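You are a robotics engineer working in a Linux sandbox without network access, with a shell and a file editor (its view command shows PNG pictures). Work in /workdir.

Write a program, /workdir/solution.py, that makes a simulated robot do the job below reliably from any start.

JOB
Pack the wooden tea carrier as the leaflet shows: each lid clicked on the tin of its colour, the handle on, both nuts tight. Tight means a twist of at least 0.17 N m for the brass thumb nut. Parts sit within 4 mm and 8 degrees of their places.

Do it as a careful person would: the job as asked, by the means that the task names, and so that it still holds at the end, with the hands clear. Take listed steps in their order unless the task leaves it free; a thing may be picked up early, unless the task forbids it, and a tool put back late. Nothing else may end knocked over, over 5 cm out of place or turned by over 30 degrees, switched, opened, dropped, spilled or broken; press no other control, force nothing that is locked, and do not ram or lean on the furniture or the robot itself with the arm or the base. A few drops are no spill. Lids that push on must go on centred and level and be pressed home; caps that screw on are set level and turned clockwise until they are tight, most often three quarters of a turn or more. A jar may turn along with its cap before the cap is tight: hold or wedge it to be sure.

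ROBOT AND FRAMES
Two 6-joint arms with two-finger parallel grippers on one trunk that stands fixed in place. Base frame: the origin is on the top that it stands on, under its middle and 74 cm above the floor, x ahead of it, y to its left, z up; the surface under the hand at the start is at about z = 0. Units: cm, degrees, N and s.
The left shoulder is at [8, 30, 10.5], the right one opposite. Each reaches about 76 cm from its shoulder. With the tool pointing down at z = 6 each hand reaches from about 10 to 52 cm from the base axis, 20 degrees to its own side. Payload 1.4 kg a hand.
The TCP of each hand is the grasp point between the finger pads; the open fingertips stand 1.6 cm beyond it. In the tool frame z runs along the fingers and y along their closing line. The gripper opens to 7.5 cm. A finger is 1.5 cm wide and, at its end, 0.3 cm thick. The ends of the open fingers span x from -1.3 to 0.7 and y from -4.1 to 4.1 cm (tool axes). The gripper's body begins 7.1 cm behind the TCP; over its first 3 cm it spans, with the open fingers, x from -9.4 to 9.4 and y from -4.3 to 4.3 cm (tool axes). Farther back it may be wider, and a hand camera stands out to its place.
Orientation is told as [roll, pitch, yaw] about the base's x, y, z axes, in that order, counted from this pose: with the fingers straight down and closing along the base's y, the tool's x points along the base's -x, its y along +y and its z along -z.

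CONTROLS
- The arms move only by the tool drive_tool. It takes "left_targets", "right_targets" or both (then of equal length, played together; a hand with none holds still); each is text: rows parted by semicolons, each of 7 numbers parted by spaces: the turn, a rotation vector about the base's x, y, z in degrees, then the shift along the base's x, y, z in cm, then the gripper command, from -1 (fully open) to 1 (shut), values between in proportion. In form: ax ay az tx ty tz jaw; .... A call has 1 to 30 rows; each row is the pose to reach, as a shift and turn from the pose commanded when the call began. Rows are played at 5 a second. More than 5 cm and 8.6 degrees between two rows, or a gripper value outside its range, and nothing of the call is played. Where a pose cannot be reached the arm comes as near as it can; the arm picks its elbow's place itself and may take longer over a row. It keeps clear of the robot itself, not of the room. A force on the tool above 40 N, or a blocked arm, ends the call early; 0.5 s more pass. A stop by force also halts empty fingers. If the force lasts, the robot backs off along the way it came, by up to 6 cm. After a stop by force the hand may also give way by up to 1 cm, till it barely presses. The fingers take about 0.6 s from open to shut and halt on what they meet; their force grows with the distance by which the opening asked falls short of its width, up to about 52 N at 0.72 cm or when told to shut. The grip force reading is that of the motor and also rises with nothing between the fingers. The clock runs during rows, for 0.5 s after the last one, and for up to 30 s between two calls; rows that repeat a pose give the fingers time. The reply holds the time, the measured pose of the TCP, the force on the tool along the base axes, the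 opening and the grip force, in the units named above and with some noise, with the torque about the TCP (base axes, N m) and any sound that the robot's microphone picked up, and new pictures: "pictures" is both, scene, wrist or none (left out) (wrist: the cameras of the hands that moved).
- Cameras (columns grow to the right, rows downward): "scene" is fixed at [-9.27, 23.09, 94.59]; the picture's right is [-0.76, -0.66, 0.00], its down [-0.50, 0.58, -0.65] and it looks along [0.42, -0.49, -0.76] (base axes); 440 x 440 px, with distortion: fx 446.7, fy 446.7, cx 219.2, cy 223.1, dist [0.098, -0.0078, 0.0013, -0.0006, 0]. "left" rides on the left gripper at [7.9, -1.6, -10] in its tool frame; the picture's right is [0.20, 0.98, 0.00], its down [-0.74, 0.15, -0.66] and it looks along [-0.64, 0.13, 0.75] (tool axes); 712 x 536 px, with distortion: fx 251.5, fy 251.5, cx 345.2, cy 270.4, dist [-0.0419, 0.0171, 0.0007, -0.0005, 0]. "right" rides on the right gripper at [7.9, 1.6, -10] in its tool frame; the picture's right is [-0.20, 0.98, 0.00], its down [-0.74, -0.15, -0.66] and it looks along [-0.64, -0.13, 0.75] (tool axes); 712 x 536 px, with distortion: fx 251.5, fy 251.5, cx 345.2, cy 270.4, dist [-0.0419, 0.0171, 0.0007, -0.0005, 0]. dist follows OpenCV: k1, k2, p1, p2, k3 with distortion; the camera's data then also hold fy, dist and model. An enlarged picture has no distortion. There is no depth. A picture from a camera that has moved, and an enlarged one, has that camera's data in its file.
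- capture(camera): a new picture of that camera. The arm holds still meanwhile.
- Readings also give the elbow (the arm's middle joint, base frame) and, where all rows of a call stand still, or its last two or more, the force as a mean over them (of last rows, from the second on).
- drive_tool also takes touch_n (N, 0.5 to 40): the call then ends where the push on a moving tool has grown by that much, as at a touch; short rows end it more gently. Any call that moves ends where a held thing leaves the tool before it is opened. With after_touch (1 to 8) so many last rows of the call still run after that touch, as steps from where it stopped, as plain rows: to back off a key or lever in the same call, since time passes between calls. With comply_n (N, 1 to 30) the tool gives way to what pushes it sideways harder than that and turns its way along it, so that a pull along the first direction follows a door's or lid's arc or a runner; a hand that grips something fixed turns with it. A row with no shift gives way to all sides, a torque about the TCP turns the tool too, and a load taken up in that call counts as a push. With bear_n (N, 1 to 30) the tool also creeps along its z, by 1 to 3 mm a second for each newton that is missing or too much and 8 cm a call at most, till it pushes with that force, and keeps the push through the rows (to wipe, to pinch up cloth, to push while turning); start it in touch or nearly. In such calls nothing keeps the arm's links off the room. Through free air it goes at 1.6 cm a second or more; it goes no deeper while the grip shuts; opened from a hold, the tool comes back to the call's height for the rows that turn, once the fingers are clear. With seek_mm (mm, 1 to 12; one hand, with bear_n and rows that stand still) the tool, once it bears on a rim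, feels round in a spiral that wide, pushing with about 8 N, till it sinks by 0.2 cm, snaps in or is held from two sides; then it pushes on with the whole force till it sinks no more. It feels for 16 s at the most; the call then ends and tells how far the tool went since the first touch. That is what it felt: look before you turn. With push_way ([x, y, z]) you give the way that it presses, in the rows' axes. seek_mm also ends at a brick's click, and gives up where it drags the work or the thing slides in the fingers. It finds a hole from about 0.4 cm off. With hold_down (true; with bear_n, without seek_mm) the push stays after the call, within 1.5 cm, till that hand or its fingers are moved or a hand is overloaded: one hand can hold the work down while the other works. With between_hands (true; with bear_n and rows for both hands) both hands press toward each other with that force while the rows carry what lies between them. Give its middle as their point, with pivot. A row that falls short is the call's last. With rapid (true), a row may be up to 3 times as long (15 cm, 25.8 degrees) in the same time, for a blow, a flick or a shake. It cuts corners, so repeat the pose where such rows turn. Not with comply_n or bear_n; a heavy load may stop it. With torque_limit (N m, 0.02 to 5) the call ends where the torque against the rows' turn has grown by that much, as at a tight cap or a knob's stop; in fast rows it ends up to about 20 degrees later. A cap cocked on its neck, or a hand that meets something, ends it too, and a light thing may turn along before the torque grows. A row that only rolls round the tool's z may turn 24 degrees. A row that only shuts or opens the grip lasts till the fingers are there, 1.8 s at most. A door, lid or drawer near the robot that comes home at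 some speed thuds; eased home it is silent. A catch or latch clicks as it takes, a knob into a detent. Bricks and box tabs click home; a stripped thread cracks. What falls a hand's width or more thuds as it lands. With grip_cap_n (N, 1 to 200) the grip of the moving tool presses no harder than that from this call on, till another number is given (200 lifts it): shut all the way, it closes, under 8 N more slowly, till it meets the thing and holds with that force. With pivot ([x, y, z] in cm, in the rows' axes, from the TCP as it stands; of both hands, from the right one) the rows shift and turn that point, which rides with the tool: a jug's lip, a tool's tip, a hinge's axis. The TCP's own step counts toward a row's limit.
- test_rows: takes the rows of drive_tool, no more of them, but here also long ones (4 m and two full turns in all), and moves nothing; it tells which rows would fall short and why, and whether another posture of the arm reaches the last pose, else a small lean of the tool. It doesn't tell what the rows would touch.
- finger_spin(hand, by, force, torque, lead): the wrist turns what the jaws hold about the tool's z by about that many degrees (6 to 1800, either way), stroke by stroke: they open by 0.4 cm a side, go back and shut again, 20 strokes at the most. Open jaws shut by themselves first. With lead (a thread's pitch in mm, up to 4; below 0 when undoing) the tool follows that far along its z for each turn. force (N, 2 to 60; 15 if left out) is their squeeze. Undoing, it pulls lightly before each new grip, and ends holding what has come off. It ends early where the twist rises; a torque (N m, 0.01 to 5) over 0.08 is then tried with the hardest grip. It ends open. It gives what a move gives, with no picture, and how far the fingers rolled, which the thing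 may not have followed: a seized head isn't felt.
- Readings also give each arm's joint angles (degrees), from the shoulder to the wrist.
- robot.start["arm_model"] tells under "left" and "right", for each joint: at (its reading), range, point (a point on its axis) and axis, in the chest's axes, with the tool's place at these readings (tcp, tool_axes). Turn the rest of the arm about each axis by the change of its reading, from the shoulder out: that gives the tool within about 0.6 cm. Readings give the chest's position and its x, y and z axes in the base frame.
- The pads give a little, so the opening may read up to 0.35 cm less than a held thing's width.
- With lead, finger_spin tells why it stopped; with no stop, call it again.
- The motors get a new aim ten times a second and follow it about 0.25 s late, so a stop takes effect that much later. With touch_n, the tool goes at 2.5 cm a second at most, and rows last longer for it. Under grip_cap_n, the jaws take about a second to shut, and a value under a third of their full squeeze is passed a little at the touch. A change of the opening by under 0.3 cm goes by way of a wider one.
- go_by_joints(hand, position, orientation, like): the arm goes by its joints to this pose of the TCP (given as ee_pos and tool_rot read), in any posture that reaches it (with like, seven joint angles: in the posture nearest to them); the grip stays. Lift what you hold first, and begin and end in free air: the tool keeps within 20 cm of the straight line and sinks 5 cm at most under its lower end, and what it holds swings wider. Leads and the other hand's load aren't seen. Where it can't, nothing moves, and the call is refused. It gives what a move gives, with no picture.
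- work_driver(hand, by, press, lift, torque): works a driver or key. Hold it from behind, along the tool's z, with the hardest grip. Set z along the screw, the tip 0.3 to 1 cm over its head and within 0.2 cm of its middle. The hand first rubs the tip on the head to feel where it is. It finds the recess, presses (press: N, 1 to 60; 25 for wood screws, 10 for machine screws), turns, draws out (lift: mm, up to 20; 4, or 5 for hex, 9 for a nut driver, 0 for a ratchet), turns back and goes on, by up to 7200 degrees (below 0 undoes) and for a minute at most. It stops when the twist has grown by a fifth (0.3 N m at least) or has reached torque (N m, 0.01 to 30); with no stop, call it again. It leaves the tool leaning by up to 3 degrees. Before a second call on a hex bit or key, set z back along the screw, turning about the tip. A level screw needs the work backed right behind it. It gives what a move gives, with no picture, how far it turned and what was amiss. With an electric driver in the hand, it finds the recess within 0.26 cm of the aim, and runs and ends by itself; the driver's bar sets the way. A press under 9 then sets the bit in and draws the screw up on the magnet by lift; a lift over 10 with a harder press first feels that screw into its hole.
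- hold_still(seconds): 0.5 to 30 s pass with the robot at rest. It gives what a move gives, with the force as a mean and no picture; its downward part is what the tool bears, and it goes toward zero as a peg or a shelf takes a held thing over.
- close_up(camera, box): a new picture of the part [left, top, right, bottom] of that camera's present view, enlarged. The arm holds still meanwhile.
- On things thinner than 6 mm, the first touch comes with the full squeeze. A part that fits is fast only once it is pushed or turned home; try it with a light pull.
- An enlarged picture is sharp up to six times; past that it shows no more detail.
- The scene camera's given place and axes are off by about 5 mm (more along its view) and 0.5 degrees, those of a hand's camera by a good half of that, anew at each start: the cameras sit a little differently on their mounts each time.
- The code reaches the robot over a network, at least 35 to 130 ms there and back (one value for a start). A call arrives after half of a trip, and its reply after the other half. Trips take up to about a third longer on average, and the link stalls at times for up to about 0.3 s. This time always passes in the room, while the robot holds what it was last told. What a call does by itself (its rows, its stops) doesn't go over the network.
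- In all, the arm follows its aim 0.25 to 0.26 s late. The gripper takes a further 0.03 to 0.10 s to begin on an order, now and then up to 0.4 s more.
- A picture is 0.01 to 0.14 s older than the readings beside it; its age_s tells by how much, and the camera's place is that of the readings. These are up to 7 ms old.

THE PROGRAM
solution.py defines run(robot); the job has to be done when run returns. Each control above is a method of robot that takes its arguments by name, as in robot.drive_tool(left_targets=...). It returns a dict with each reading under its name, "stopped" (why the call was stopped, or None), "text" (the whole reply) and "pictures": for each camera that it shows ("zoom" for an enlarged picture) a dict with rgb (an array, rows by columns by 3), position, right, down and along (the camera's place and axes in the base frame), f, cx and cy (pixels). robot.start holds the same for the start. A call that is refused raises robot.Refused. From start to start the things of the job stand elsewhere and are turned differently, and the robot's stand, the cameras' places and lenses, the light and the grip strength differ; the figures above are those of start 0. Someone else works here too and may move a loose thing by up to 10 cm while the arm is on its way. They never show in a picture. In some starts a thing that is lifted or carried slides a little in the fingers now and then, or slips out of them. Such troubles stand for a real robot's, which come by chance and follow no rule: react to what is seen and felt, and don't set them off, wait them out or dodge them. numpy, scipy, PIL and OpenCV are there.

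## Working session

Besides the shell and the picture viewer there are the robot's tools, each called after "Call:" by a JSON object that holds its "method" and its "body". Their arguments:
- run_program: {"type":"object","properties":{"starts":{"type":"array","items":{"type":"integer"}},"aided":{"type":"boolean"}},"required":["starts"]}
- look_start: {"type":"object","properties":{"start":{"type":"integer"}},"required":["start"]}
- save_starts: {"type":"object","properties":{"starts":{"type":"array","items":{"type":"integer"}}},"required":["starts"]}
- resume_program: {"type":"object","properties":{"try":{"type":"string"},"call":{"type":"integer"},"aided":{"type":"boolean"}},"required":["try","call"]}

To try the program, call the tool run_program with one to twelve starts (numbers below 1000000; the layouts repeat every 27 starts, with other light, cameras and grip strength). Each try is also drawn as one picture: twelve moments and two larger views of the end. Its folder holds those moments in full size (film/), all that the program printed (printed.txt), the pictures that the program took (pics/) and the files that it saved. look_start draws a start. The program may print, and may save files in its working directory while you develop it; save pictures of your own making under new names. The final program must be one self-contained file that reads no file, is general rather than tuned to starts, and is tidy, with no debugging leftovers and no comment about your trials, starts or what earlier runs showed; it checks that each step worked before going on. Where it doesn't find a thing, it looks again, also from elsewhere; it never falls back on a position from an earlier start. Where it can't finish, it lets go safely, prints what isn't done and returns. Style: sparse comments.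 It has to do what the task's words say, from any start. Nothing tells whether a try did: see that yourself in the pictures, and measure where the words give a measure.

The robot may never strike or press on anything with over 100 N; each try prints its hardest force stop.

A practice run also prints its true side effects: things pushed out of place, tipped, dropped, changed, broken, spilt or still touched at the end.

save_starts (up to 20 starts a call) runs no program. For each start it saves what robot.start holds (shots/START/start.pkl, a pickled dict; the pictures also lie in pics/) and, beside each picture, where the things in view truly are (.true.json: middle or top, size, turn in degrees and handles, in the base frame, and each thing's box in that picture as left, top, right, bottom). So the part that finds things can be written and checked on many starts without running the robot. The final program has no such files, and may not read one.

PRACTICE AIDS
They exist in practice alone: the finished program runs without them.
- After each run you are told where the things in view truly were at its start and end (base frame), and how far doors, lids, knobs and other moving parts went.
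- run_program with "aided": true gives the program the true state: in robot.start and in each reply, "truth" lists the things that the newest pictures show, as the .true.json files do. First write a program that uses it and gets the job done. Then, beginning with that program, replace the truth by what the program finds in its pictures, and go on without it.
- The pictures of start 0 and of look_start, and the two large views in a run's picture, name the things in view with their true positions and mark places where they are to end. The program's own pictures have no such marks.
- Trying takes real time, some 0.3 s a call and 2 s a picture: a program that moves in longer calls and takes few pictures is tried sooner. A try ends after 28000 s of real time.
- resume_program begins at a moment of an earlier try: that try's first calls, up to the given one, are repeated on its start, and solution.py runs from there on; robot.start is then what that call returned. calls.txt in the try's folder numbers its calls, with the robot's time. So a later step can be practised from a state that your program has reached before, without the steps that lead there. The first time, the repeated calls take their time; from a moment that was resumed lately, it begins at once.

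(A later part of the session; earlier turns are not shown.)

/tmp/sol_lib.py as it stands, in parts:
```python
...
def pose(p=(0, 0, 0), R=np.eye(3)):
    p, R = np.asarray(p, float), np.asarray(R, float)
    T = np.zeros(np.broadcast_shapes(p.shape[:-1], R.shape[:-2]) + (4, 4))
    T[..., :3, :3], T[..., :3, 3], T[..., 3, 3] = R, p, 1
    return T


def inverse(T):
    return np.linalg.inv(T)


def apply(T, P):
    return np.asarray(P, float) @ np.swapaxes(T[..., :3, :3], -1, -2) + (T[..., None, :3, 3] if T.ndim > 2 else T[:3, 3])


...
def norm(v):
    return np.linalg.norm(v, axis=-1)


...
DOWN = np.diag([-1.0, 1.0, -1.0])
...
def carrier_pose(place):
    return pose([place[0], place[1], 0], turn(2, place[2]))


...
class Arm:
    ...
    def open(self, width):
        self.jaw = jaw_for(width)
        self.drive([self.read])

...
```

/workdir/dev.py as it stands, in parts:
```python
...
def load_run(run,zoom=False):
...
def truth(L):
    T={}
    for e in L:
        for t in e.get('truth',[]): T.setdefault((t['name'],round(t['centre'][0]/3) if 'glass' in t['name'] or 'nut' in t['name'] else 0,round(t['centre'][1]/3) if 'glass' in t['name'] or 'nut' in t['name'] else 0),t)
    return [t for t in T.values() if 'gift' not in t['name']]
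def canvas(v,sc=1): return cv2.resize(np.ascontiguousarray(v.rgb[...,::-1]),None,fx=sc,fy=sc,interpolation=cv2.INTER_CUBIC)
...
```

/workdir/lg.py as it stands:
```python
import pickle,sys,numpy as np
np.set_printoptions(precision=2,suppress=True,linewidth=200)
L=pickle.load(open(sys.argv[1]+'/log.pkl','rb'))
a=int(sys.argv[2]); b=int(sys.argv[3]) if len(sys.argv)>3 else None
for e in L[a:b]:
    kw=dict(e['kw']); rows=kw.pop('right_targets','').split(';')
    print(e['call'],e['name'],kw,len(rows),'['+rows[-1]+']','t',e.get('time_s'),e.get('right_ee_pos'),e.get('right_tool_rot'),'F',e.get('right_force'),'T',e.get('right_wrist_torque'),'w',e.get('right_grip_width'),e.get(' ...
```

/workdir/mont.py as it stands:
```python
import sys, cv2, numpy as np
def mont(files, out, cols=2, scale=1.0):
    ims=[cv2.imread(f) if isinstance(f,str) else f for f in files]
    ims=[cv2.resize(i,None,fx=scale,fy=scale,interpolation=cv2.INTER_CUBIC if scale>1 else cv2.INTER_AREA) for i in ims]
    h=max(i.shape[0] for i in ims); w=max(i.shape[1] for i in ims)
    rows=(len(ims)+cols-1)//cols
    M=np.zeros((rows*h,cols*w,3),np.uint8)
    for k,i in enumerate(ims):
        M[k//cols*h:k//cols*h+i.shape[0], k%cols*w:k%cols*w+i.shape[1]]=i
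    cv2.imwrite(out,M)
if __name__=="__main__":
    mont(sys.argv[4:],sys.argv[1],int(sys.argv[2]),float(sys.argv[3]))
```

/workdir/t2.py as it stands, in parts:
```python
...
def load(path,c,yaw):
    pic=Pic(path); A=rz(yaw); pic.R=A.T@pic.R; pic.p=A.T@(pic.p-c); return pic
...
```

Call:
{"method": "run_program", "body": {"starts": [1,2,5,14], "aided": true}}

```text
start 1: the program ran to its end; ended at 436 s after 253 calls; force stops 0; side effects: none; picture: runs/013_start1/film.png
truly, at the start (base frame, cm): wooden tea carrier middle [23.9, -30.5, 6.5], turned -96.0 degrees; tea glass middle [38.1, -4.3, 3.8], turned -114.0 degrees; tea glass middle [41.4, -22.3, 3.8], turned -61.0 degrees; tea glass middle [48.9, -18.2, 3.8], turned 0.0 degrees; tea glass middle [52.7, -35.4, 3.8], turned 115.0 degrees; tea glass middle [39.3, -32.4, 3.8], turned -13.0 degrees; tea glass middle [48.7, -26.8, 3.8], turned -87.0 degrees; red tin middle [45.4, -67.8, 2.9], turned -84.0 degrees; blue tin middle [5.3, -46.9, 2.9], turned -114.0 degrees; green tin middle [36.7, -69.9, 2.9], turned 96.0 degrees; yellow tin middle [43.5, -54.1, 2.9], turned -85.0 degrees; tea infuser middle [52.2, -55.1, 3.9], turned -21.0 degrees; wooden handle bar middle [33.5, -10.0, 0.7], turned 0.0 degrees; red lid middle [34.5, -52.1, 0.6], turned -78.0 degrees; blue lid middle [58.1, -62.5, 0.6], turned -49.0 degrees; green lid middle [15.0, -67.3, 0.6], turned 128.0 degrees
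truly, at the end (base frame, cm): wooden tea carrier middle [23.9, -30.5, 6.5], turned -96.0 degrees; tea glass middle [21.0, -17.6, 4.6], turned -67.0 degrees; tea glass middle [20.5, -23.9, 4.6], turned -15.0 degrees; tea glass middle [28.6, -24.7, 4.6], turned 32.0 degrees; tea glass middle [52.7, -35.4, 3.8], turned 115.0 degrees; tea glass middle [19.9, -30.0, 4.6], turned -2.0 degrees; tea glass middle [28.0, -31.0, 4.6], turned -63.0 degrees; red tin middle [45.4, -67.8, 2.9], turned -84.0 degrees; blue tin middle [5.3, -46.9, 2.9], turned -114.0 degrees; green tin middle [36.7, -69.9, 2.9], turned 96.0 degrees; yellow tin middle [43.5, -54.1, 2.9], turned -85.0 degrees; tea infuser middle [24.1, -27.3, 4.7], turned 6.0 degrees; wooden handle bar middle [33.5, -10.0, 0.7], turned 0.0 degrees; red lid middle [34.5, -52.1, 0.6], turned -78.0 degrees; blue lid middle [58.1, -62.5, 0.6], turned -49.0 degrees; green lid middle [15.0, -67.3, 0.6], turned 128.0 degrees
the glass isn't where it was
the glass isn't where it was
the glass isn't where it was
the glass isn't where it was
the glass isn't where it was
the glass isn't where it was
the glass isn't where it was
the glass isn't where it was
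the glass isn't where it was
 pickle.dump(scene, open("scene.pkl", "wb"))  #DBG
    ~~~~~~~~~~~^^^^^^^^^^^^^^^^^^^^^^^^^^^^^^^^
_pickle.PicklingError: Can't pickle <class '<run_path>.Scene'>: import of module '<run_path>' failed

calls 254 shots 77 cpu 86

start 2: the program ran to its end; ended at 436 s after 261 calls; force stops 0; side effects: none; picture: runs/013_start2/film.png
truly, at the start (base frame, cm): wooden tea carrier middle [29.0, -30.5, 6.5], turned -90.0 degrees; tea glass middle [47.3, -27.5, 3.8], turned -167.0 degrees; tea glass middle [58.3, -26.2, 3.8], turned -85.0 degrees; tea glass middle [46.7, -37.5, 3.8], turned -101.0 degrees; tea glass middle [42.9, -19.5, 3.8], turned 81.0 degrees; tea glass middle [54.5, -43.5, 3.8], turned 37.0 degrees; tea glass middle [55.4, -12.3, 3.8], turned 80.0 degrees; red tin middle [36.2, -70.0, 2.9], turned -135.0 degrees; blue tin middle [14.2, -47.4, 2.9], turned -105.0 degrees; green tin middle [24.7, -51.3, 2.9], turned 35.0 degrees; yellow tin middle [33.0, -51.8, 2.9], turned -9.0 degrees; tea infuser middle [56.5, -35.5, 3.9], turned 162.0 degrees; wooden handle bar middle [18.7, -11.0, 0.7], turned 179.0 degrees; red lid middle [42.4, -52.8, 0.6], turned -9.0 degrees; blue lid middle [49.8, -69.7, 0.6], turned -30.0 degrees; green lid middle [9.9, -59.6, 0.6], turned -125.0 degrees
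truly, at the end (base frame, cm): wooden tea carrier middle [29.0, -30.5, 6.5], turned -90.0 degrees; tea glass middle [25.0, -18.1, 4.6], turned -2.0 degrees; tea glass middle [33.1, -24.4, 4.6], turned -146.0 degrees; tea glass middle [25.0, -24.3, 4.6], turned -35.0 degrees; tea glass middle [25.0, -30.5, 4.6], turned 66.0 degrees; tea glass middle [33.2, -30.6, 4.6], turned 30.0 degrees; tea glass middle [33.0, -18.1, 4.6], turned 118.0 degrees; red tin middle [24.9, -36.7, 3.7], turned 180.0 degrees; blue tin middle [33.0, -36.7, 3.7], turned 45.0 degrees; green tin middle [25.0, -42.8, 3.7], turned -33.0 degrees; yellow tin middle [33.0, -51.8, 2.9], turned -9.0 degrees; tea infuser middle [28.9, -27.3, 4.7], turned 124.0 degrees; wooden handle bar middle [18.7, -11.0, 0.7], turned 179.0 degrees; yellow lid middle [59.4, -55.5, 0.6], turned 96.0 degrees; brass thumb nut middle [42.1, -7.3, 0.7], turned 74.0 degrees; brass thumb nut middle [50.1, -57.1, 0.7], turned -115.0 degrees
the glass isn't where it was
kers([thing]))
                                   ~~~~~^~~~~~
ValueError: matmul: Input operand 0 does not have enough dimensions (has 0, gufunc core with signature (n?,k),(k,m?)->(n?,m?) requires 1)

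calls 262 shots 79 cpu 70

start 5: the program ran to its end; ended at 363 s after 225 calls; force stops 0; side effects: none; picture: runs/013_start5/film.png
truly, at the start (base frame, cm): wooden tea carrier middle [22.1, -31.4, 6.5], turned 92.0 degrees; tea glass middle [58.0, -31.8, 3.8], turned 149.0 degrees; tea glass middle [22.5, -54.8, 3.8], turned -7.0 degrees; tea glass middle [48.3, -28.4, 3.8], turned -55.0 degrees; tea glass middle [29.6, -4.4, 3.8], turned -87.0 degrees; tea glass middle [46.2, -46.0, 3.8], turned -79.0 degrees; tea glass middle [46.4, -37.3, 3.8], turned -54.0 degrees; red tin middle [58.3, -53.1, 2.9], turned 73.0 degrees; blue tin middle [35.7, -29.4, 2.9], turned -148.0 degrees; green tin middle [31.5, -74.0, 2.9], turned -101.0 degrees; yellow tin middle [9.2, -52.7, 2.9], turned 53.0 degrees; tea infuser middle [48.0, -73.5, 3.9], turned 60.0 degrees; wooden handle bar middle [38.8, -11.0, 0.7], turned -5.0 degrees; red lid middle [46.7, -56.0, 0.6], turned 160.0 degrees; blue lid middle [23.9, -65.3, 0.6], turned 166.0 degrees; green lid middle [38.8, -45.3, 0.6], turned 179.0 degrees
truly, at the end (base frame, cm): wooden tea carrier middle [22.1, -31.4, 6.5], turned 92.0 degrees; tea glass middle [26.6, -43.8, 4.6], turned 99.0 degrees; tea glass middle [17.9, -31.5, 4.6], turned 40.0 degrees; tea glass middle [26.3, -31.3, 4.6], turned 14.0 degrees; tea glass middle [18.2, -37.8, 4.6], turned -175.0 degrees; tea glass middle [26.4, -37.5, 4.6], turned -153.0 degrees; tea glass middle [18.3, -43.8, 4.6], turned -158.0 degrees; red tin middle [58.3, -53.1, 2.9], turned 73.0 degrees; blue tin middle [35.7, -29.4, 2.9], turned -148.0 degrees; green tin middle [31.5, -74.0, 2.9], turned -101.0 degrees; yellow tin middle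 [9.2, -52.7, 2.9], turned 53.0 degrees; tea infuser middle [22.1, -34.6, 4.7], turned -166.0 degrees; wooden handle bar middle [38.8, -11.0, 0.7], turned -5.0 degrees; red lid middle [46.7, -56.0, 0.6], turned 160.0 degrees; blue lid middle [23.9, -65.3, 0.6], turned 166.0 degrees; green lid middle [38.8, -45.3, 0.6], turned 179.0 degrees
the infuser isn't where it was
kers([thing]))
                                   ~~~~~^~~~~~
ValueError: matmul: Input operand 0 does not have enough dimensions (has 0, gufunc core with signature (n?,k),(k,m?)->(n?,m?) requires 1)

calls 226 shots 65 cpu 60

start 14: the program ran to its end; ended at 196 s after 197 calls; force stops 0; side effects: none; picture: runs/013_start14/film.png
truly, at the start (base frame, cm): wooden tea carrier middle [20.9, -15.4, 6.5], turned 86.0 degrees; tea glass middle [57.2, -21.8, 3.8], turned -4.0 degrees; tea glass middle [57.4, 6.2, 3.8], turned -44.0 degrees; tea glass middle [40.3, -21.7, 3.8], turned 63.0 degrees; tea glass middle [52.1, -1.8, 3.8], turned 5.0 degrees; tea glass middle [51.5, -10.0, 3.8], turned -119.0 degrees; tea glass middle [50.0, -34.6, 3.8], turned -118.0 degrees; red tin middle [31.0, -57.1, 2.9], turned 145.0 degrees; blue tin middle [54.5, -59.0, 2.9], turned 25.0 degrees; green tin middle [29.9, -37.6, 2.9], turned 140.0 degrees; yellow tin middle [23.1, -59.7, 2.9], turned -82.0 degrees; tea infuser middle [42.8, -39.9, 3.9], turned 39.0 degrees; wooden handle bar middle [40.1, -5.9, 0.7], turned 118.0 degrees; red lid middle [53.8, -48.9, 0.6], turned 123.0 degrees; blue lid middle [11.6, -53.2, 0.6], turned 132.0 degrees; green lid middle [44.6, -59.4, 0.6], turned 67.0 degrees
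truly, at the end (base frame, cm): wooden tea carrier middle [20.9, -15.4, 6.5], turned 86.0 degrees; tea glass middle [57.2, -21.8, 3.8], turned -4.0 degrees; tea glass middle [57.4, 6.2, 3.8], turned -44.0 degrees; tea glass middle [40.3, -21.7, 3.8], turned 63.0 degrees; tea glass middle [52.1, -1.8, 3.8], turned 5.0 degrees; tea glass middle [51.5, -10.0, 3.8], turned -119.0 degrees; tea glass middle [50.0, -34.6, 3.8], turned -118.0 degrees; blue tin middle [54.5, -59.0, 2.9], turned 25.0 degrees; green tin middle [29.9, -37.6, 2.9], turned 140.0 degrees; yellow tin middle [23.1, -59.7, 2.9], turned -82.0 degrees; tea infuser middle [20.6, -18.5, 4.7], turned 124.0 degrees; wooden handle bar middle [40.1, -5.9, 0.7], turned 118.0 degrees; red lid middle [53.8, -48.9, 0.6], turned 123.0 degrees; blue lid middle [11.6, -53.2, 0.6], turned 132.0 degrees; green lid middle [44.6, -59.4, 0.6], turned 67.0 degrees; yellow lid middle [41.9, -30.2, 0.6], turned 4.0 degrees
the glass isn't where it was
the glass isn't where it was
the glass isn't where it was
the glass isn't where it was
the glass isn't where it was
 pickle.dump(scene, open("scene.pkl", "wb"))  #DBG
    ~~~~~~~~~~~^^^^^^^^^^^^^^^^^^^^^^^^^^^^^^^^
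_pickle.PicklingError: Can't pickle <class '<run_path>.Scene'>: import of module '<run_path>' failed

calls 198 shots 39 cpu 64
```

```bash
cd /workdir && grep -v -e cand -e settle -e "cross gap" runs/013_start2/notes.txt | sed -n '8,75p' | cut -c1-190
```

```text
fetch infuser picks [ inf  inf  inf 0.68 0.65 0.26 0.35 1.03  inf  inf] puts [0.35 0.83 1.37 1.93 2.37 2.87 3.36 3.83 1.39 2.49] 18 18
pick infuser [ 57.48 -35.6 ] cost 0.68 q [-6. 55. 40. 69. 92.  7.] [-6. 45. 33. 82. 92.  7.]
   locate #16 infuser 0.81 black [ 0.23 -0.    0.    0.    0.    0.  ]
     joint 0.81 [ 0.11 -0.04 -0.26  0.07  0.01  0.  ] [0.08 0.03 0.1 ]
   locate #17 infuser 0.71 black [ 0.06  0.01  0.    0.    0.   -0.  ]
     joint 0.73 [ 0.02 -0.03 -0.17  0.05  0.02 -0.  ] [0.06 0.03 0.07]
   shut 2.41 16.4 [ 0.01  0.01 -0.11  0.23  0.22 -0.05]
put infuser cost 0.46 q [  6. -12. 130.  47.  87. -10.] [  6. -12. 106.  71.  87. -10.]
   grip #18 0.81 66 [-0.01  0.03 -0.2  -0.41  0.2   0.  ] [0.04 0.02 0.04 0.23 0.68 0.06]
   carrier #18 0.99 590 [ 0.01  0.02  0.04  0.03 -0.04  0.07] [0.02 0.01 0.02 0.12 0.17 0.09]
put infuser cost 0.49 q [  8.  -8. 127.  55. 105.  59.] [  8.  -9. 102.  80. 105.  59.]
   carrier #19 0.96 388 [ 0.   -0.01  0.02 -0.1   0.13 -0.04] [0.01 0.02 0.01 0.1  0.21 0.07]
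   grip #19 0.97 81 [ 0.03 -0.01  0.   -0.03  0.27  0.  ] [0.02 0.03 0.04 0.46 0.35 0.06]
   peck 0 [-0.02 -0.15 -0.5 ] [-0.4  0.7  0.1]
   carrier #20 0.96 374 [-0.01 -0.03  0.03  0.02  0.09 -0.11] [0.01 0.01 0.01 0.08 0.16 0.06]
   grip #20 0.66 56 [-0.05 -0.02  0.01  0.15 -0.32  0.  ] [0.07 0.11 0.04 0.97 0.67 0.09]
   inserted [-0.04 -0.21  0.01] 0.7588414587537345 [1.4 0.5 0. ]
   carrier #21 0.98 542 [-0.03 -0.03 -0.05 -0.02  0.11 -0.03] [0.01 0.03 0.03 0.13 0.18 0.09]
   seated #21 0.78 88 [-0.05 -0.08 -0.06 -0.8   0.16  0.  ]
fetch glass picks [0.62 0.28 0.07 0.06 0.05 0.03 0.03 0.03 0.75 0.69] puts [0.41 0.79 1.23 1.59 2.05 2.58 3.09 3.6  1.21 1.8 ] 0 6
pick glass [ 43.91 -19.55] cost 0.62 q [ 17.  38.  66.  78.  89. -14.] [ 17.  30.  56.  86.  89. -14.]
   locate #22 glass 0.7 yellow [ 0.01  0.1   0.    0.    0.   -0.  ]
     joint 0.7 [ 0.02  0.02 -0.12 -0.07 -0.04 -0.  ] [0.04 0.03 0.08]
   locate #23 glass 0.73 yellow [ 0.01  0.02  0.    0.    0.   -0.  ]
     joint 0.72 [ 0.01  0.01 -0.14 -0.07 -0.06 -0.  ] [0.04 0.02 0.06]
   shut 4.47 15.7 [0.06 0.02 0.03 0.11 0.43 0.06]
put glass cost 0.42 q [  1.  -5. 120.  68.  89. -14.] [  2.  -6. 101.  87.  89. -14.]
   grip #24 0.86 116 [ 0.17 -0.12 -0.22  0.91  0.48  0.  ] [0.03 0.02 0.04 0.22 0.2  0.01]
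   carrier #24 0.98 402 [-0.1  -0.04 -0.01 -0.    0.1  -0.07] [0.02 0.02 0.02 0.14 0.17 0.1 ]
put glass cost 0.45 q [  1.  -5. 121.  67.  88. -15.] [  1.  -6. 101.  87.  88. -15.]
   carrier #25 0.9 474 [-0.04  0.07  0.03  0.05  0.01  0.16] [0.02 0.02 0.02 0.13 0.16 0.1 ]
   grip #25 0.9 120 [ 0.01 -0.02 -0.07  0.26 -0.03 -0.  ] [0.03 0.02 0.04 0.22 0.19 0.01]
   peck 0 [ 0.01 -0.03 -0.36] [ 0.5 -0.2  0.8]
   carrier #26 0.9 487 [-0.04 -0.01 -0.01  0.05  0.1  -0.02] [0.02 0.02 0.02 0.11 0.14 0.09]
   grip #26 0.78 99 [-0.06 -0.02  0.02  0.15 -0.28 -0.  ] [0.05 0.02 0.04 0.24 0.29 0.01]
   inserted [0.09 0.03 0.1 ] 0.5023462459201583 [0.9 1.2 4. ]
   carrier #27 0.93 478 [-0.01 -0.02  0.03 -0.02 -0.02  0.  ] [0.02 0.02 0.02 0.14 0.16 0.11]
   seated #27 0.8 101 [ 0.04  0.01  0.08 -0.28  0.2   0.  ]
fetch glass picks [0.75 0.44 0.11 0.   0.   0.   0.   0.   0.76 0.48] puts [1.22 1.45 1.98 2.4  2.92 3.52 4.07 4.76 2.28 3.77] 6 12
pick glass [ 47.63 -37.55] cost 0.44 q [-10.  40.  63.  74.  90.   3.] [-10.  35.  48.  85.  90.   3.]
   locate #28 glass 0.72 yellow [ 0.12 -0.13  0.    0.    0.   -0.  ]
     joint 0.72 [ 0.02  0.02 -0.05 -0.06  0.01 -0.  ] [0.04 0.03 0.08]
   locate #29 glass 0.71 yellow [-0.   -0.04  0.    0.    0.    0.  ]
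     joint 0.6 [ 0.04 -0.05 -0.2   0.02 -0.02  0.  ] [0.04 0.03 0.07]
   shut 4.49 17.0 [ 0.04  0.05 -0.02 -0.09  0.11 -0.06]
put glass cost 0.98 q [ 20. -10. 124.  64.  86. -33.] [ 20. -10. 103.  84.  86. -33.]
   grip #30 0.87 113 [ 0.14  0.09 -0.26 -0.68  0.4  -0.  ] [0.03 0.02 0.03 0.22 0.19 0.02]
   carrier #30 0.89 353 [ 0.05  0.06 -0.04  0.06 -0.03  0.17] [0.02 0.02 0.03 0.13 0.16 0.11]
put glass cost 1.13 q [ 20. -10. 124.  63.  87. -33.] [ 20. -10. 104.  83.  87. -33.]
   carrier #31 0.8 235 [ 0.05 -0.06  0.    0.01 -0.07 -0.11] [0.03 0.02 0.03 0.15 0.14 0.14]
   grip #31 0.86 112 [ 0.01  0.01 -0.02 -0.09 -0.04  0.  ] [0.03 0.02 0.03 0.22 0.19 0.03]
   peck 0 [ 0.13 -0.02 -0.4 ] [ 0.3  0.1 -0.1]
   >> call 96 drive_tool t 172.2 [24.96, -24.64, 8.68] [-0.3, 0.1, -0.4] | stopped in row 4 (right hand): TOUCH
   >> call 97 drive_tool t 173.4 [24.74, -24.65, 8.53] [0.1, -0.7, -0.9] | stopped in row 3 (right hand): TOUCH
   >> call 98 drive_tool t 174.6 [24.48, -24.78, 8.45] [-1.9, -1.2, -1.4] | stopped in row 3 (right hand): TOUCH
   >> call 99 drive_tool t 176.0 [24.03, -24.93, 8.13] [-2.8, -0.5, -0.6] | stopped in row 4 (right hand): TOUCH
   >> call 100 drive_tool t 177.6 [23.95, -24.87, 8.01] [-1.8, -0.5, -0.5] | stopped in row 5 (right hand): TOUCH
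   carrier #32 0.72 284 [ 0.12 -0.04  0.04  0.04 -0.18 -0.07] [0.02 0.02 0.03 0.13 0.14 0.13]
   grip #32 0.33 41 [-0.11  0.02  0.08  0.23 -0.6  -0.  ] [0.05 0.04 0.07 0.35 0.3  0.03]
   inserted [-1.28 -0.37  0.01] 2.5151467930045843 [-3.  -1.1 -0.7]
   carrier #33 0.87 404 [-0.   -0.   -0.01 -0.01 -0.02 -0.01] [0.02 0.02 0.03 0.13 0.15 0.1 ]
   seated #33 0.84 111 [ 0.03 -0.07  0.14 -0.48  0.37  0.  ]
fetch glass picks [0.74 0.44 0.11 0.   0.   0.   0.   0.   0.73 0.76] puts [0.29 0.82 1.41 2.13 3.09 3.72 4.42 5.43 1.09 2.  ] 0 12
pick glass [ 48.26 -27.54] cost 0.74 q [-2. 41. 62. 80. 90. 57.] [-2. 32. 54. 85. 90. 57.]
   locate #34 glass 0.62 yellow [-0.03 -0.1   0.    0.    0.   -0.  ]
     joint 0.64 [ 0.02 -0.05 -0.21  0.09  0.01  0.  ] [0.03 0.04 0.09]
   locate #35 glass 0.77 yellow [0.03 0.14 0.   0.   0.   0.  ]
     joint 0.62 [ 0.01 -0.05 -0.11  0.02 -0.05  0.  ] [0.02 0.04 0.06]
```

```bash
cd /workdir && grep -h -B1 MISHAP runs/013_start*/notes.txt | grep locate | cut -c1-150; grep -h peck runs/013_start*/notes.txt | cut -c1-60 | paste - - ; grep -h -e ">>" runs/013_start*/notes.txt | cut -c1-200 | head -20
```

```text
   locate #22 glass 0.78 None [ 0.   -0.02  0.    0.    0.   -0.  ]
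   locate #25 glass 0.77 None [-0.    0.14  0.    0.    0.   -0.  ]
   locate #52 glass 0.7 None [-0.02  0.12  0.    0.    0.   -0.  ]
   locate #55 glass 0.66 None [-0.02  0.13  0.    0.    0.   -0.  ]
   locate #64 glass 0.91 None [-0.04 -0.12  0.    0.    0.   -0.  ]
   locate #67 glass 0.94 None [ 0.01  0.05  0.    0.    0.   -0.  ]
   locate #70 glass 0.93 None [-0.05 -0.    0.    0.    0.    0.  ]
   locate #73 glass 0.9 None [ 0.01  0.12  0.    0.    0.   -0.  ]
   locate #76 glass 0.9 None [ 0.02 -0.    0.    0.    0.    0.  ]
   locate #23 glass 0.67 None [-0.1   0.03  0.    0.    0.   -0.  ]
   locate #27 glass 0.68 None [-0.09 -0.01  0.    0.    0.    0.  ]
   locate #31 glass 0.69 None [-0.11  0.01  0.    0.    0.    0.  ]
   locate #34 glass 0.7 None [ 0.03 -0.18  0.    0.    0.    0.  ]
   locate #38 glass 0.71 None [-0.04 -0.1   0.    0.    0.    0.  ]
   locate #46 glass 0.48 None [-0.57  0.08  0.    0.    0.    0.  ]
   locate #20 infuser 0.41 black [-0.35 -0.01  0.    0.    0.    0.  ]
   peck 0 [ 0.02  0.06 -0.46] [1.3 0.2 2.1]	   peck 0 [-0.03  0.08 -0.46] [-0.3 -0.9  0.3]
   peck 0 [-0.04  0.08 -0.46] [-0.4 -0.5 -0.2]	   peck 0 [-0.05  0.11 -0.34] [0.1 0.2 0. ]
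   peck 0 [ 0.07 -0.02 -0.51] [-0.1  0.4 -0.1]	   peck 0 [-0.07  0.01 -0.52] [ 0.5 -0.4 -0.1]
   peck 0 [ 0.06  0.06 -0.58] [ 0.2 -0.5  0.9]	   peck 0 [-0.02 -0.15 -0.5 ] [-0.4  0.7  0.1]
   peck 0 [ 0.01 -0.03 -0.36] [ 0.5 -0.2  0.8]	   peck 0 [ 0.13 -0.02 -0.4 ] [ 0.3  0.1 -0.1]
   peck 0 [ 0.05 -0.07 -0.52] [-0.9 -0.9 -0.6]	   peck 0 [ 0.05 -0.02 -0.44] [-2.7  0.7 -1.8]
   peck 0 [-0.05  0.07 -0.56] [ 1.7 -0.5  1. ]	   peck 0 [ 0.09  0.02 -0.43] [ 0.3  0.1 -0.4]
   peck 0 [-0.04 -0.01 -0.47] [-1.6  1.5 -0.7]	   peck 0 [ 0.01  0.02 -0.45] [-0.6  0.2  0. ]
   peck 0 [-0.06  0.06 -0.44] [ 0.7 -1.3 -0.9]	   peck 0 [ 0.01  0.01 -0.55] [0.7 0.2 0.2]
   peck 0 [-0.01 -0.04 -0.52] [ 0.6 -0.3  0.5]	   peck 0 [ 0.08 -0.08 -0.45] [-0.4  0.9 -0.5]
   peck 0 [-0.02  0.05 -0.43] [0.4 1.4 0.3]	   peck 0 [ 0.02 -0.01 -0.46] [-0.3  0.9  0.8]
   peck 0 [-0.01 -0.07 -0.52] [1.3 0.3 0.1]	   peck 0 [ 0.05 -0.09 -0.56] [0.4 1.1 0.3]
   >> call 136 drive_tool t 204.1 [20.39, -23.76, 8.0] [-0.1, 0.1, 1.7] | stopped in row 6 (right hand): TOUCH
   >> call 159 drive_tool t 238.4 [20.98, -17.64, 8.88] [-1.0, -1.5, -1.6] | stopped in row 5 (right hand): TOUCH
   >> call 160 drive_tool t 239.7 [20.95, -17.87, 8.78] [0.7, -1.2, -0.2] | stopped in row 3 (right hand): TOUCH
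   >> call 161 drive_tool t 240.9 [20.97, -17.91, 8.77] [0.8, 0.9, -0.7] | stopped in row 3 (right hand): TOUCH
   >> call 162 drive_tool t 242.4 [20.99, -18.13, 8.63] [1.0, -1.6, -0.8] | stopped in row 4 (right hand): TOUCH
   >> call 163 drive_tool t 244.1 [21.03, -18.31, 8.53] [0.6, -0.8, -0.4] | stopped in row 5 (right hand): TOUCH
   >> call 187 drive_tool t 280.4 [28.05, -30.95, 7.98] [-1.5, 0.1, -0.6] | stopped in row 6 (right hand): TOUCH
   >> call 96 drive_tool t 172.2 [24.96, -24.64, 8.68] [-0.3, 0.1, -0.4] | stopped in row 4 (right hand): TOUCH
   >> call 97 drive_tool t 173.4 [24.74, -24.65, 8.53] [0.1, -0.7, -0.9] | stopped in row 3 (right hand): TOUCH
   >> call 98 drive_tool t 174.6 [24.48, -24.78, 8.45] [-1.9, -1.2, -1.4] | stopped in row 3 (right hand): TOUCH
   >> call 99 drive_tool t 176.0 [24.03, -24.93, 8.13] [-2.8, -0.5, -0.6] | stopped in row 4 (right hand): TOUCH
   >> call 100 drive_tool t 177.6 [23.95, -24.87, 8.01] [-1.8, -0.5, -0.5] | stopped in row 5 (right hand): TOUCH
```

```bash
cd /workdir && python3 lg.py runs/013_start2 90 103 | cut -c1-260; cat > sv.py <<'EOF'
from dev import *
run=sys.argv[1]; L,V=load_run(run)
sc=float(os.environ.get('SC',1))
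mont([canvas(V[int(i)],sc) for i in sys.argv[2:]],'v/a.png',int(os.environ.get('N',2)),1)
EOF
python3 sv.py runs/013_start2 31 32 23 33
```

```text
90 drive_tool {} 7 [-0.155 -0.228 -0.368 -0.062 -0.066 -6.022 1.000] t 166.5 [25.09, -24.38, 10.62] [1.1, -4.9, 53.1] F [1.1, -0.4, 0.9] T [-0.02, -0.01, 0.01] w 4.49 16.6 
91 capture {'camera': 'right'} 1 [] t None None None F None T None w None None 
92 drive_tool {} 2 [0.012 -0.001 -0.000 0.021 -0.129 -1.036 1.000] t 167.9 [25.05, -24.53, 9.59] [1.1, -4.9, 53.0] F [0.2, 0.7, 0.5] T [-0.01, 0.03, -0.01] w 4.49 16.6 
93 drive_tool {} 1 [0.000 -0.001 -0.000 0.061 0.022 -0.006 1.000] t 168.7 [25.05, -24.52, 9.58] [1.2, -4.9, 53.0] F [-0.7, -0.3, -0.8] T [0.01, 0.0, 0.0] w 4.49 16.5 
94 drive_tool {} 1 [0.002 -0.001 -0.000 0.070 0.007 0.005 1.000] t 169.4 [25.13, -24.48, 9.55] [1.2, -4.9, 53.0] F [-1.2, 0.1, -1.7] T [-0.01, -0.01, 0.02] w 4.49 16.9 
95 drive_tool {} 4 [0.000 -0.001 -0.000 -0.007 -0.002 -0.662 1.000] t 170.8 [25.23, -24.53, 8.99] [1.1, -4.9, 53.1] F [0.3, 0.1, -0.1] T [0.01, 0.0, -0.04] w 4.49 16.0 
96 drive_tool {'touch_n': 8} 7 [0.001 -0.003 0.000 -0.014 -0.003 -1.379 1.000] t 172.2 [24.96, -24.64, 8.68] [1.3, -4.5, 53.0] F [-0.3, 0.1, -0.4] T [-0.03, 0.02, -0.02] w 4.48 15.9 stopped in row 4 (right hand): the force on the tool changed by as muc
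97 drive_tool {'touch_n': 8} 5 [0.201 -0.403 0.084 0.256 0.107 -1.069 1.000] t 173.4 [24.74, -24.65, 8.53] [1.7, -3.9, 52.9] F [0.1, -0.7, -0.9] T [-0.03, 0.05, -0.02] w 4.48 15.9 stopped in row 3 (right hand): the force on the tool changed by as muc
98 drive_tool {'touch_n': 8} 5 [0.440 -1.083 0.154 0.476 0.117 -0.919 1.000] t 174.6 [24.48, -24.78, 8.45] [2.1, -3.3, 52.7] F [-1.9, -1.2, -1.4] T [-0.02, 0.03, 0.04] w 4.45 14.0 stopped in row 3 (right hand): the force on the tool changed by as muc
99 drive_tool {'touch_n': 8} 5 [0.675 -1.764 0.328 0.736 0.247 -0.839 1.000] t 176.0 [24.03, -24.93, 8.13] [2.8, -2.8, 52.5] F [-2.8, -0.5, -0.6] T [-0.05, 0.03, -0.04] w 4.43 17.2 stopped in row 4 (right hand): the force on the tool changed by as muc
100 drive_tool {'touch_n': 8} 6 [0.648 -2.624 0.486 1.186 0.397 -0.519 1.000] t 177.6 [23.95, -24.87, 8.01] [2.8, -2.4, 52.5] F [-1.8, -0.5, -0.5] T [-0.02, 0.02, -0.01] w 4.43 16.4 stopped in row 5 (right hand): the force on the tool changed by as muc
101 drive_tool {'touch_n': 8} 7 [0.966 -2.866 0.492 1.266 0.337 -0.399 1.000] t 179.6 [24.19, -24.8, 7.69] [2.7, -2.8, 52.8] F [-3.0, -1.1, -0.7] T [-0.06, 0.15, 0.0] w 4.43 17.3 
102 capture {'camera': 'right'} 1 [] t None None None F None T None w None None 
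```

View /workdir/v/a.png

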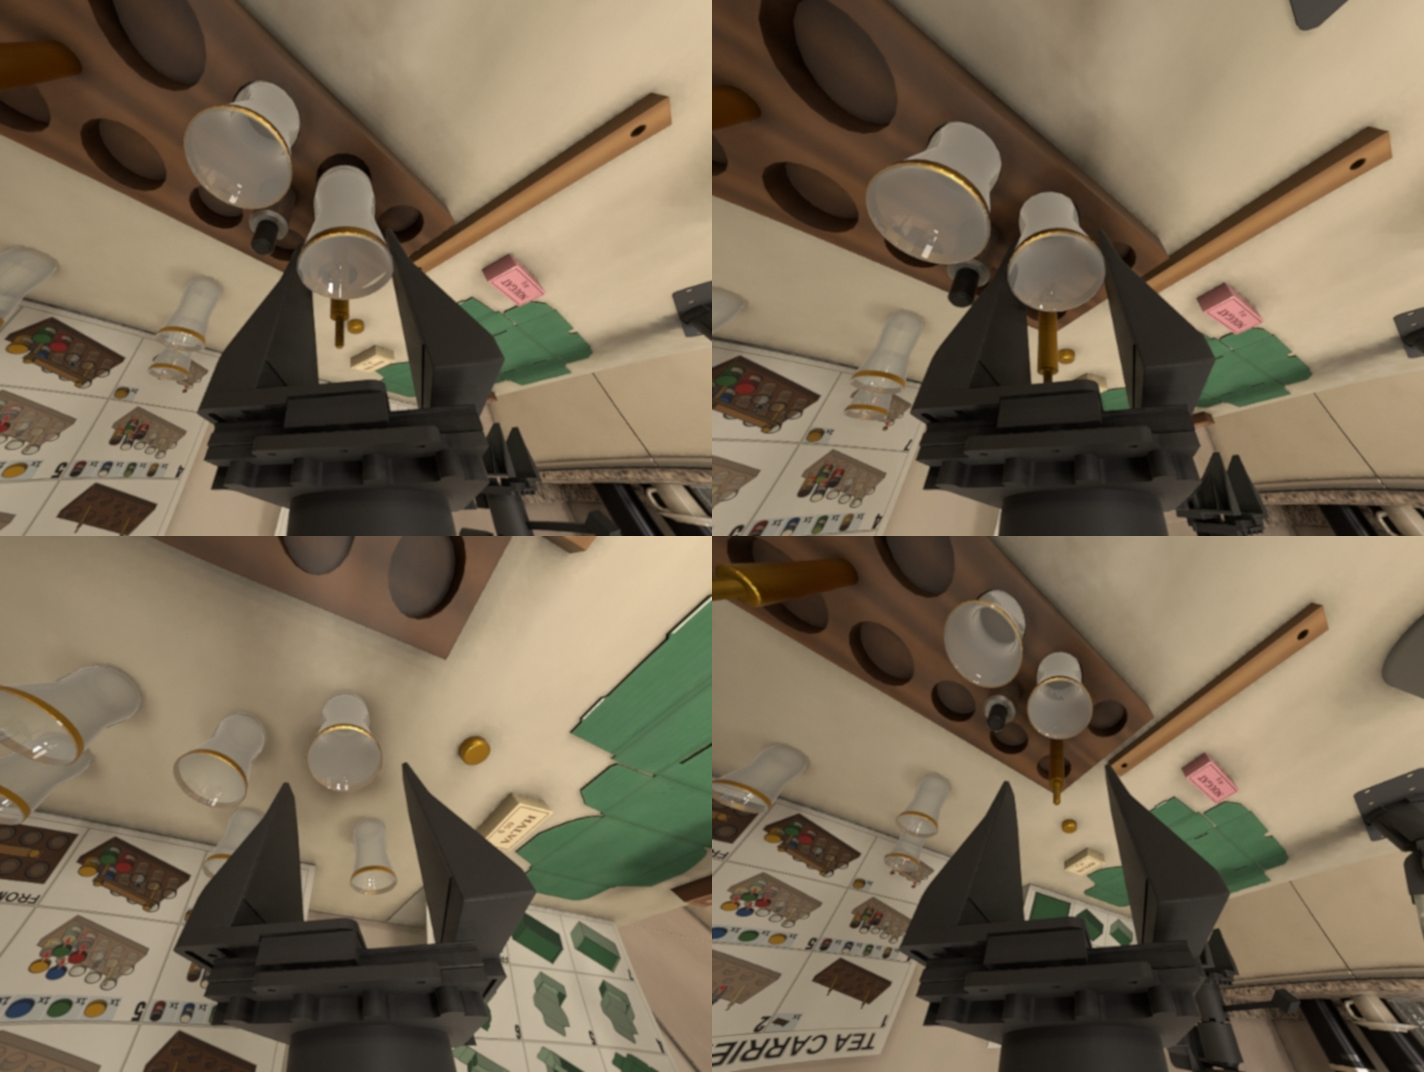

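```bash
cd /workdir && grep -v -e cand -e settle -e "cross gap" runs/013_start1/notes.txt | grep -B8 -A9 "call 159" | cut -c1-170; python3 lg.py runs/013_start1 157 166 | cut -c1-230; cat > t20.py <<'EOF'
from dev import *
for run in sorted(glob.glob('runs/013*')):
    L=pickle.load(open(run+'/log.pkl','rb')); car=truth(L)[0]; C=carrier_pose([*car['centre'][:2],car['yaw']])
    for i,e in enumerate(L):
        if e['name']=='drive_tool' and e['kw'].get('touch_n')==8 and 'touch_n' not in L[i-1]['kw']:
            j=i
            while 'touch_n' in L[j+1]['kw']: j+=1
            T=pose(e['right_ee_pos'],Rotation.from_euler('xyz',e['right_tool_rot'],degrees=True).as_matrix()@DOWN)
            P=apply(inverse(T)@C,[(-9.3,0,12.85),(9.3,0,12.85)]); P=P[norm(P).argmin()]
            print(run[-7:],i,j-i,'stop' if e['stopped'] else '    ',e['right_ee_pos'],L[j]['right_ee_pos'][2],'post top in tool',P.round(1),e['right_grip_width'])
EOF
python3 t20.py
```

```text
   shut 4.4 14.0 [ 0.04  0.05 -0.01 -0.11  0.32 -0.21]
put glass cost 0.16 q [ 49. -10. 124.  66.  89. -50.] [ 48. -10. 104.  86.  89. -50.]
   grip #42 0.91 117 [ 0.09 -0.03 -0.19  0.55  0.14  0.  ] [0.02 0.03 0.04 0.18 0.21 0.01]
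   carrier #42 0.99 193 [-0.01 -0.01  0.04 -0.01 -0.05  0.14] [0.02 0.02 0.04 0.21 0.19 0.13]
put glass cost 0.15 q [ 48. -10. 124.  66.  88. -50.] [ 48. -10. 103.  87.  88. -51.]
   carrier #43 0.93 162 [-0.02 -0.    0.02  0.01 -0.04  0.09] [0.02 0.02 0.03 0.18 0.2  0.12]
   grip #43 0.94 120 [ 0.02 -0.   -0.04  0.04 -0.06 -0.  ] [0.02 0.03 0.04 0.18 0.2  0.01]
   peck 0 [-0.05  0.11 -0.34] [0.1 0.2 0. ]
   >> call 159 drive_tool t 238.4 [20.98, -17.64, 8.88] [-1.0, -1.5, -1.6] | stopped in row 5 (right hand): TOUCH
   >> call 160 drive_tool t 239.7 [20.95, -17.87, 8.78] [0.7, -1.2, -0.2] | stopped in row 3 (right hand): TOUCH
   >> call 161 drive_tool t 240.9 [20.97, -17.91, 8.77] [0.8, 0.9, -0.7] | stopped in row 3 (right hand): TOUCH
   >> call 162 drive_tool t 242.4 [20.99, -18.13, 8.63] [1.0, -1.6, -0.8] | stopped in row 4 (right hand): TOUCH
   >> call 163 drive_tool t 244.1 [21.03, -18.31, 8.53] [0.6, -0.8, -0.4] | stopped in row 5 (right hand): TOUCH
   carrier #44 0.85 148 [-0.07  0.12 -0.07  0.22  0.07  0.01] [0.02 0.01 0.03 0.16 0.2  0.12]
   grip #44 0.79 97 [-0.75  0.14 -0.14 -0.94 -6.    0.  ] [0.02 0.06 0.04 0.37 0.24 0.01]
   inserted [-0.21  0.1   0.26] 4.740793208237835 [1.  0.1 1.2]
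   carrier #45 0.88 212 [-0.02 -0.01  0.02 -0.03  0.01  0.03] [0.02 0.02 0.04 0.2  0.18 0.14]
   seated #45 0.86 98 [-0.06  0.15 -0.13 -0.13 -0.3   0.  ]
157 drive_tool {} 1 [0.001 0.002 0.000 -0.010 0.052 0.003 1.000] t 235.3 [21.03, -17.33, 9.87] [1.5, -1.1, 99.0] F [-0.2, -0.5, -1.5] T [-0.02, -0.01, 0.01] w 4.4 14.9 
158 drive_tool {} 4 [0.000 0.001 0.000 -0.006 0.009 -0.697 1.000] t 236.8 [20.97, -17.25, 9.34] [1.3, -1.3, 99.1] F [0.1, 0.2, 0.0] T [-0.05, -0.02, 0.03] w 4.4 14.2 
159 drive_tool {'touch_n': 8} 7 [0.000 0.001 0.000 -0.013 0.020 -1.444 1.000] t 238.4 [20.98, -17.64, 8.88] [1.2, 0.0, 99.0] F [-1.0, -1.5, -1.6] T [-0.03, -0.04, 0.03] w 4.4 14.3 stopped in row 5 (right hand): the force on the to
160 drive_tool {'touch_n': 8} 5 [1.269 0.304 0.101 -0.023 0.410 -0.984 1.000] t 239.7 [20.95, -17.87, 8.78] [1.3, 0.4, 99.0] F [0.7, -1.2, -0.2] T [-0.05, 0.0, 0.0] w 4.4 14.2 stopped in row 3 (right hand): the force on the tool c
161 drive_tool {'touch_n': 8} 5 [1.679 0.269 0.100 0.007 0.640 -0.884 1.000] t 240.9 [20.97, -17.91, 8.77] [1.1, 0.3, 98.8] F [0.8, 0.9, -0.7] T [-0.04, -0.02, -0.04] w 4.4 14.1 stopped in row 3 (right hand): the force on the tool
162 drive_tool {'touch_n': 12} 5 [1.550 0.448 0.302 -0.013 0.680 -0.874 1.000] t 242.4 [20.99, -18.13, 8.63] [0.8, 1.2, 99.4] F [1.0, -1.6, -0.8] T [-0.14, -0.01, -0.01] w 4.4 14.5 stopped in row 4 (right hand): the force on the t
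163 drive_tool {'touch_n': 12} 6 [2.388 0.897 -0.300 -0.033 0.900 -0.734 1.000] t 244.1 [21.03, -18.31, 8.53] [0.7, 1.7, 99.3] F [0.6, -0.8, -0.4] T [-0.09, -0.04, -0.01] w 4.4 14.8 stopped in row 5 (right hand): the force on the 
164 drive_tool {'touch_n': 12} 7 [2.866 1.073 -0.202 -0.073 1.080 -0.634 1.000] t 246.6 [20.97, -17.69, 7.99] [1.3, 0.1, 99.3] F [1.0, 0.1, 1.2] T [-0.14, -0.07, 0.03] w 4.38 15.7 
165 capture {'camera': 'right'} 1 [] t None None None F None T None w None None 
_start1 51 0      [24.31, -27.3, 5.93] 5.93 post top in tool [-2.4  6.2 -6.4] 2.4
_start1 106 0      [19.88, -29.93, 8.21] 8.21 post top in tool [-6.4  7.9 -4.2] 4.43
_start1 136 1 stop [20.39, -23.76, 8.0] 7.97 post top in tool [-5.5 -1.5 -4.2] 4.52
_start1 159 5 stop [20.98, -17.64, 8.88] 7.99 post top in tool [ 4.2 -3.2 -4. ] 4.4
_start1 187 1 stop [28.05, -30.95, 7.98] 7.98 post top in tool [  0.3 -10.1  -5. ] 4.53
_start1 222 0      [28.62, -24.62, 8.11] 8.11 post top in tool [-5.2  0.7 -4.5] 4.49
start14 50 0      [20.07, -17.77, 5.99] 5.99 post top in tool [ 3.6 -5.5 -7.1] 2.4
_start2 51 0      [28.91, -27.5, 5.59] 5.59 post top in tool [ 2.6  3.6 -8.5] 2.41
_start2 75 0      [25.0, -30.3, 7.92] 7.92 post top in tool [-6.2  7.9 -4.8] 4.47
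_start2 96 5 stop [24.96, -24.64, 8.68] 7.69 post top in tool [-5.5 -1.1 -3.8] 4.48
_start2 122 0      [25.3, -18.7, 7.8] 7.8 post top in tool [ 3.4 -2.6 -5.2] 4.42
_start2 142 0      [33.23, -30.58, 7.65] 7.65 post top in tool [ -1.3 -10.2  -4.9] 4.5
_start2 169 0      [33.0, -24.48, 7.84] 7.84 post top in tool [ 2.5 -2.2 -6.4] 4.54
_start2 188 0      [33.18, -18.21, 7.58] 7.58 post top in tool [ 2.5  1.7 -6.7] 4.51
_start2 212 0      [24.87, -36.39, 5.43] 5.43 post top in tool [-7.   1.  -5.8] 4.58
_start2 231 0      [25.16, -41.97, 5.96] 5.96 post top in tool [ 2.2  3.7 -6.9] 4.6
_start2 257 0      [33.15, -36.3, 5.38] 5.38 post top in tool [ 2.6  4.6 -7.6] 4.64
_start5 73 0      [22.24, -34.43, 5.93] 5.93 post top in tool [ 3.1 -5.4 -7. ] 2.44
_start5 101 0      [17.87, -31.41, 7.87] 7.87 post top in tool [-1.6 10.1 -4.7] 4.49
_start5 134 0      [18.31, -37.87, 8.14] 8.14 post top in tool [-5.4  0.9 -4.1] 4.46
_start5 157 0      [18.41, -44.16, 8.04] 8.04 post top in tool [ 4.3  3.2 -4.7] 4.5
_start5 179 0      [26.14, -31.18, 7.78] 7.78 post top in tool [ 0.3 10.2 -4.8] 4.44
_start5 201 0      [26.55, -37.52, 7.91] 7.91 post top in tool [ 2.1 -4.6 -5.1] 4.52
_start5 221 0      [26.79, -43.85, 8.18] 8.18 post top in tool [ 2.8 -1.2 -6.5] 4.54
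```

```bash
cd /workdir && grep -v -e cand -e settle -e "cross gap" -e joint runs/013_start2/notes.txt | grep -A100 "fetch red tin" | grep -v Trace | head -52 | cut -c1-170; python3 sv.py runs/013_start2 64 65 70 77
```

```text
fetch red tin picks [ inf  inf  inf 0.59 0.44 0.03 0.02 0.   1.16 0.96] puts [2.3  1.68 2.1  2.53 4.96 5.33 8.23  inf 4.24 4.4 ] 18 30
pick red tin [ 37.24 -70.34] cost 0.59 q [-53.  55.  40.  74.  77. -45.] [-53.  35.  48.  86.  77. -45.]
   locate #61 red tin 0.88 red [0.02 0.2  0.   0.   0.   0.  ]
   locate #62 red tin 0.83 red [ 0.01  0.07  0.    0.    0.   -0.  ]
   shut 4.58 20.5 [-0.08  0.05 -0.    0.24  0.21 -0.15]
put red tin cost 1.18 q [-17. -19. 135.  51. 100.  34.] [-17. -18. 110.  77. 100.  34.]
   grip #63 0.86 84 [ 0.07 -0.02 -0.21  0.28 -0.31 -0.  ] [0.02 0.02 0.02 0.24 0.31 0.1 ]
   carrier #63 0.66 196 [ 0.03 -0.03 -0.   -0.03 -0.03  0.  ] [0.04 0.03 0.05 0.16 0.15 0.14]
put red tin cost 1.4 q [-17. -18. 135.  51.  99.  33.] [-17. -18. 109.  76.  99.  33.]
   carrier #64 0.57 119 [ 0.03 -0.08 -0.    0.01 -0.   -0.1 ] [0.04 0.03 0.04 0.15 0.17 0.2 ]
   grip #64 0.78 76 [ 0.   -0.01 -0.02  0.22 -0.08  0.  ] [0.02 0.03 0.02 0.25 0.3  0.1 ]
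   peck 0 [-0.04 -0.01 -0.47] [-1.6  1.5 -0.7]
   carrier #65 0.15 23 [ 0.01 -0.12 -0.01 -0.05 -0.01 -0.18] [0.09 0.07 0.06 0.18 0.19 0.29]
   grip #65 0.49 49 [-0.01  0.01  0.01 -0.08 -0.01 -0.  ] [0.04 0.06 0.03 0.37 0.38 0.12]
   inserted [-0.04 -0.13  0.1 ] 0.14541158652129288 [0.  0.5 3.8]
   carrier #66 0.72 229 [ 0.01 -0.04  0.02 -0.   -0.03 -0.16] [0.05 0.04 0.06 0.16 0.16 0.16]
   seated #66 0.71 110 [ 0.04 -0.07 -0.04  0.72 -0.78  0.  ]
fetch green tin picks [0.38 0.23 0.19 0.15 0.14 0.1  0.07 0.09 0.51 0.63] puts [0.48 0.98 1.56 2.44 3.39 3.7  4.24 5.15 1.4  2.7 ] 0 0
pick green tin [ 25.69 -51.38] cost 0.38 q [-44.  15. 105.  62.  90. -23.] [-44.  12.  82.  87.  90. -23.]
   locate #67 green tin 0.56 green [-0.06  0.08  0.    0.    0.   -0.  ]
   locate #68 green tin 0.71 green [-0.03 -0.    0.    0.    0.    0.  ]
   shut 4.6 21.9 [ 0.01  0.03 -0.02  0.15 -0.13 -0.04]
put green tin cost 0.49 q [-41.  -0. 121.  62.  90.  48.] [-41.  -3.  97.  86.  90.  49.]
   grip #69 0.87 89 [-0.05 -0.03  0.11  0.54  0.76  0.  ] [0.02 0.02 0.03 0.26 0.28 0.01]
   carrier #69 0.98 210 [ 0.04  0.09  0.01  0.02 -0.07  0.17] [0.02 0.02 0.04 0.21 0.19 0.13]
put green tin cost 0.42 q [-40.  -1. 121.  61.  90.  49.] [-40.  -3.  97.  86.  90.  49.]
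   carrier #70 1.0 170 [ 0.01 -0.02 -0.01 -0.01 -0.04 -0.02] [0.02 0.01 0.03 0.16 0.19 0.11]
   grip #70 0.85 83 [-0.01 -0.01 -0.01  0.28 -0.24 -0.  ] [0.02 0.02 0.03 0.25 0.3  0.01]
   peck 0 [ 0.01  0.02 -0.45] [-0.6  0.2  0. ]
   carrier #71 1.0 149 [-0.01 -0.03  0.    0.02 -0.01 -0.05] [0.01 0.01 0.02 0.13 0.18 0.1 ]
   grip #71 0.64 68 [-0.06  0.01 -0.04 -0.06 -1.82 -0.  ] [0.03 0.05 0.04 0.4  0.35 0.01]
   inserted [ 0.04 -0.11  0.1 ] 2.010743365178554 [ 1.4 -1.   5.8]
   carrier #72 1.0 203 [-0.    0.02  0.02 -0.02 -0.03  0.03] [0.02 0.02 0.04 0.19 0.17 0.13]
   seated #72 0.61 102 [-0.   -0.09  0.07  0.58  0.34 -0.  ]
fetch blue tin picks [0.06 0.   0.   0.01 0.03 0.04 0.06 0.12 0.5  0.94] puts [2.17 1.43 2.35 4.66 5.99 8.39 5.62 8.87 4.18 4.08] 6 0
pick blue tin [ 15.17 -47.44] cost 0.0 q [-62. -11. 131.  56.  90.  -3.] [-61. -12. 104.  83.  90.  -3.]
   locate #73 blue tin 0.58 blue [ 0.01  0.02  0.    0.    0.   -0.  ]
   locate #74 blue tin 0.74 blue [ 0.04 -0.03  0.    0.    0.    0.  ]
   shut 4.64 21.6 [ 0.06 -0.   -0.05  0.07  0.07  0.  ]
put blue tin cost 0.97 q [ -8.   5. 115.  64.  84. -99.] [ -8.   2.  92.  87.  84. -99.]
   grip #75 0.94 91 [ 0.02  0.01 -0.26  0.26 -0.42 -0.  ] [0.01 0.02 0.03 0.23 0.25 0.03]
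   carrier #75 0.58 133 [-0.01 -0.01  0.02  0.01  0.    0.14] [0.02 0.02 0.04 0.16 0.21 0.1 ]
put blue tin cost 1.62 q [ -8.   5. 115.  63.  84. -99.] [ -8.   2.  92.  87.  84. -99.]
   carrier #76 0.52 134 [-0.03 -0.09  0.02 -0.01  0.07 -0.12] [0.01 0.01 0.02 0.12 0.19 0.07]
   grip #76 0.9 87 [ 0.03 -0.01 -0.04  0.12  0.09 -0.  ] [0.02 0.02 0.03 0.24 0.27 0.03]
   peck 0 [-0.06  0.06 -0.44] [ 0.7 -1.3 -0.9]
   carrier #77 0.63 122 [-0.02 -0.05  0.02  0.02 -0.01  0.1 ] [0.02 0.01 0.02 0.15 0.21 0.08]
   grip #77 0.62 61 [-0.03 -0.01  0.02 -0.01 -0.08 -0.  ] [0.02 0.04 0.03 0.3  0.34 0.03]
   inserted [-0.08  0.1   0.1 ] 0.28142402319354104 [ 0.3 -0.8  3. ]
   carrier #78 0.46 162 [ 0.02  0.02  0.05  0.05 -0.08  0.  ] [0.01 0.02 0.03 0.14 0.2  0.08]
  File "solution.py", line 1524, in run
    _run(rec)
```

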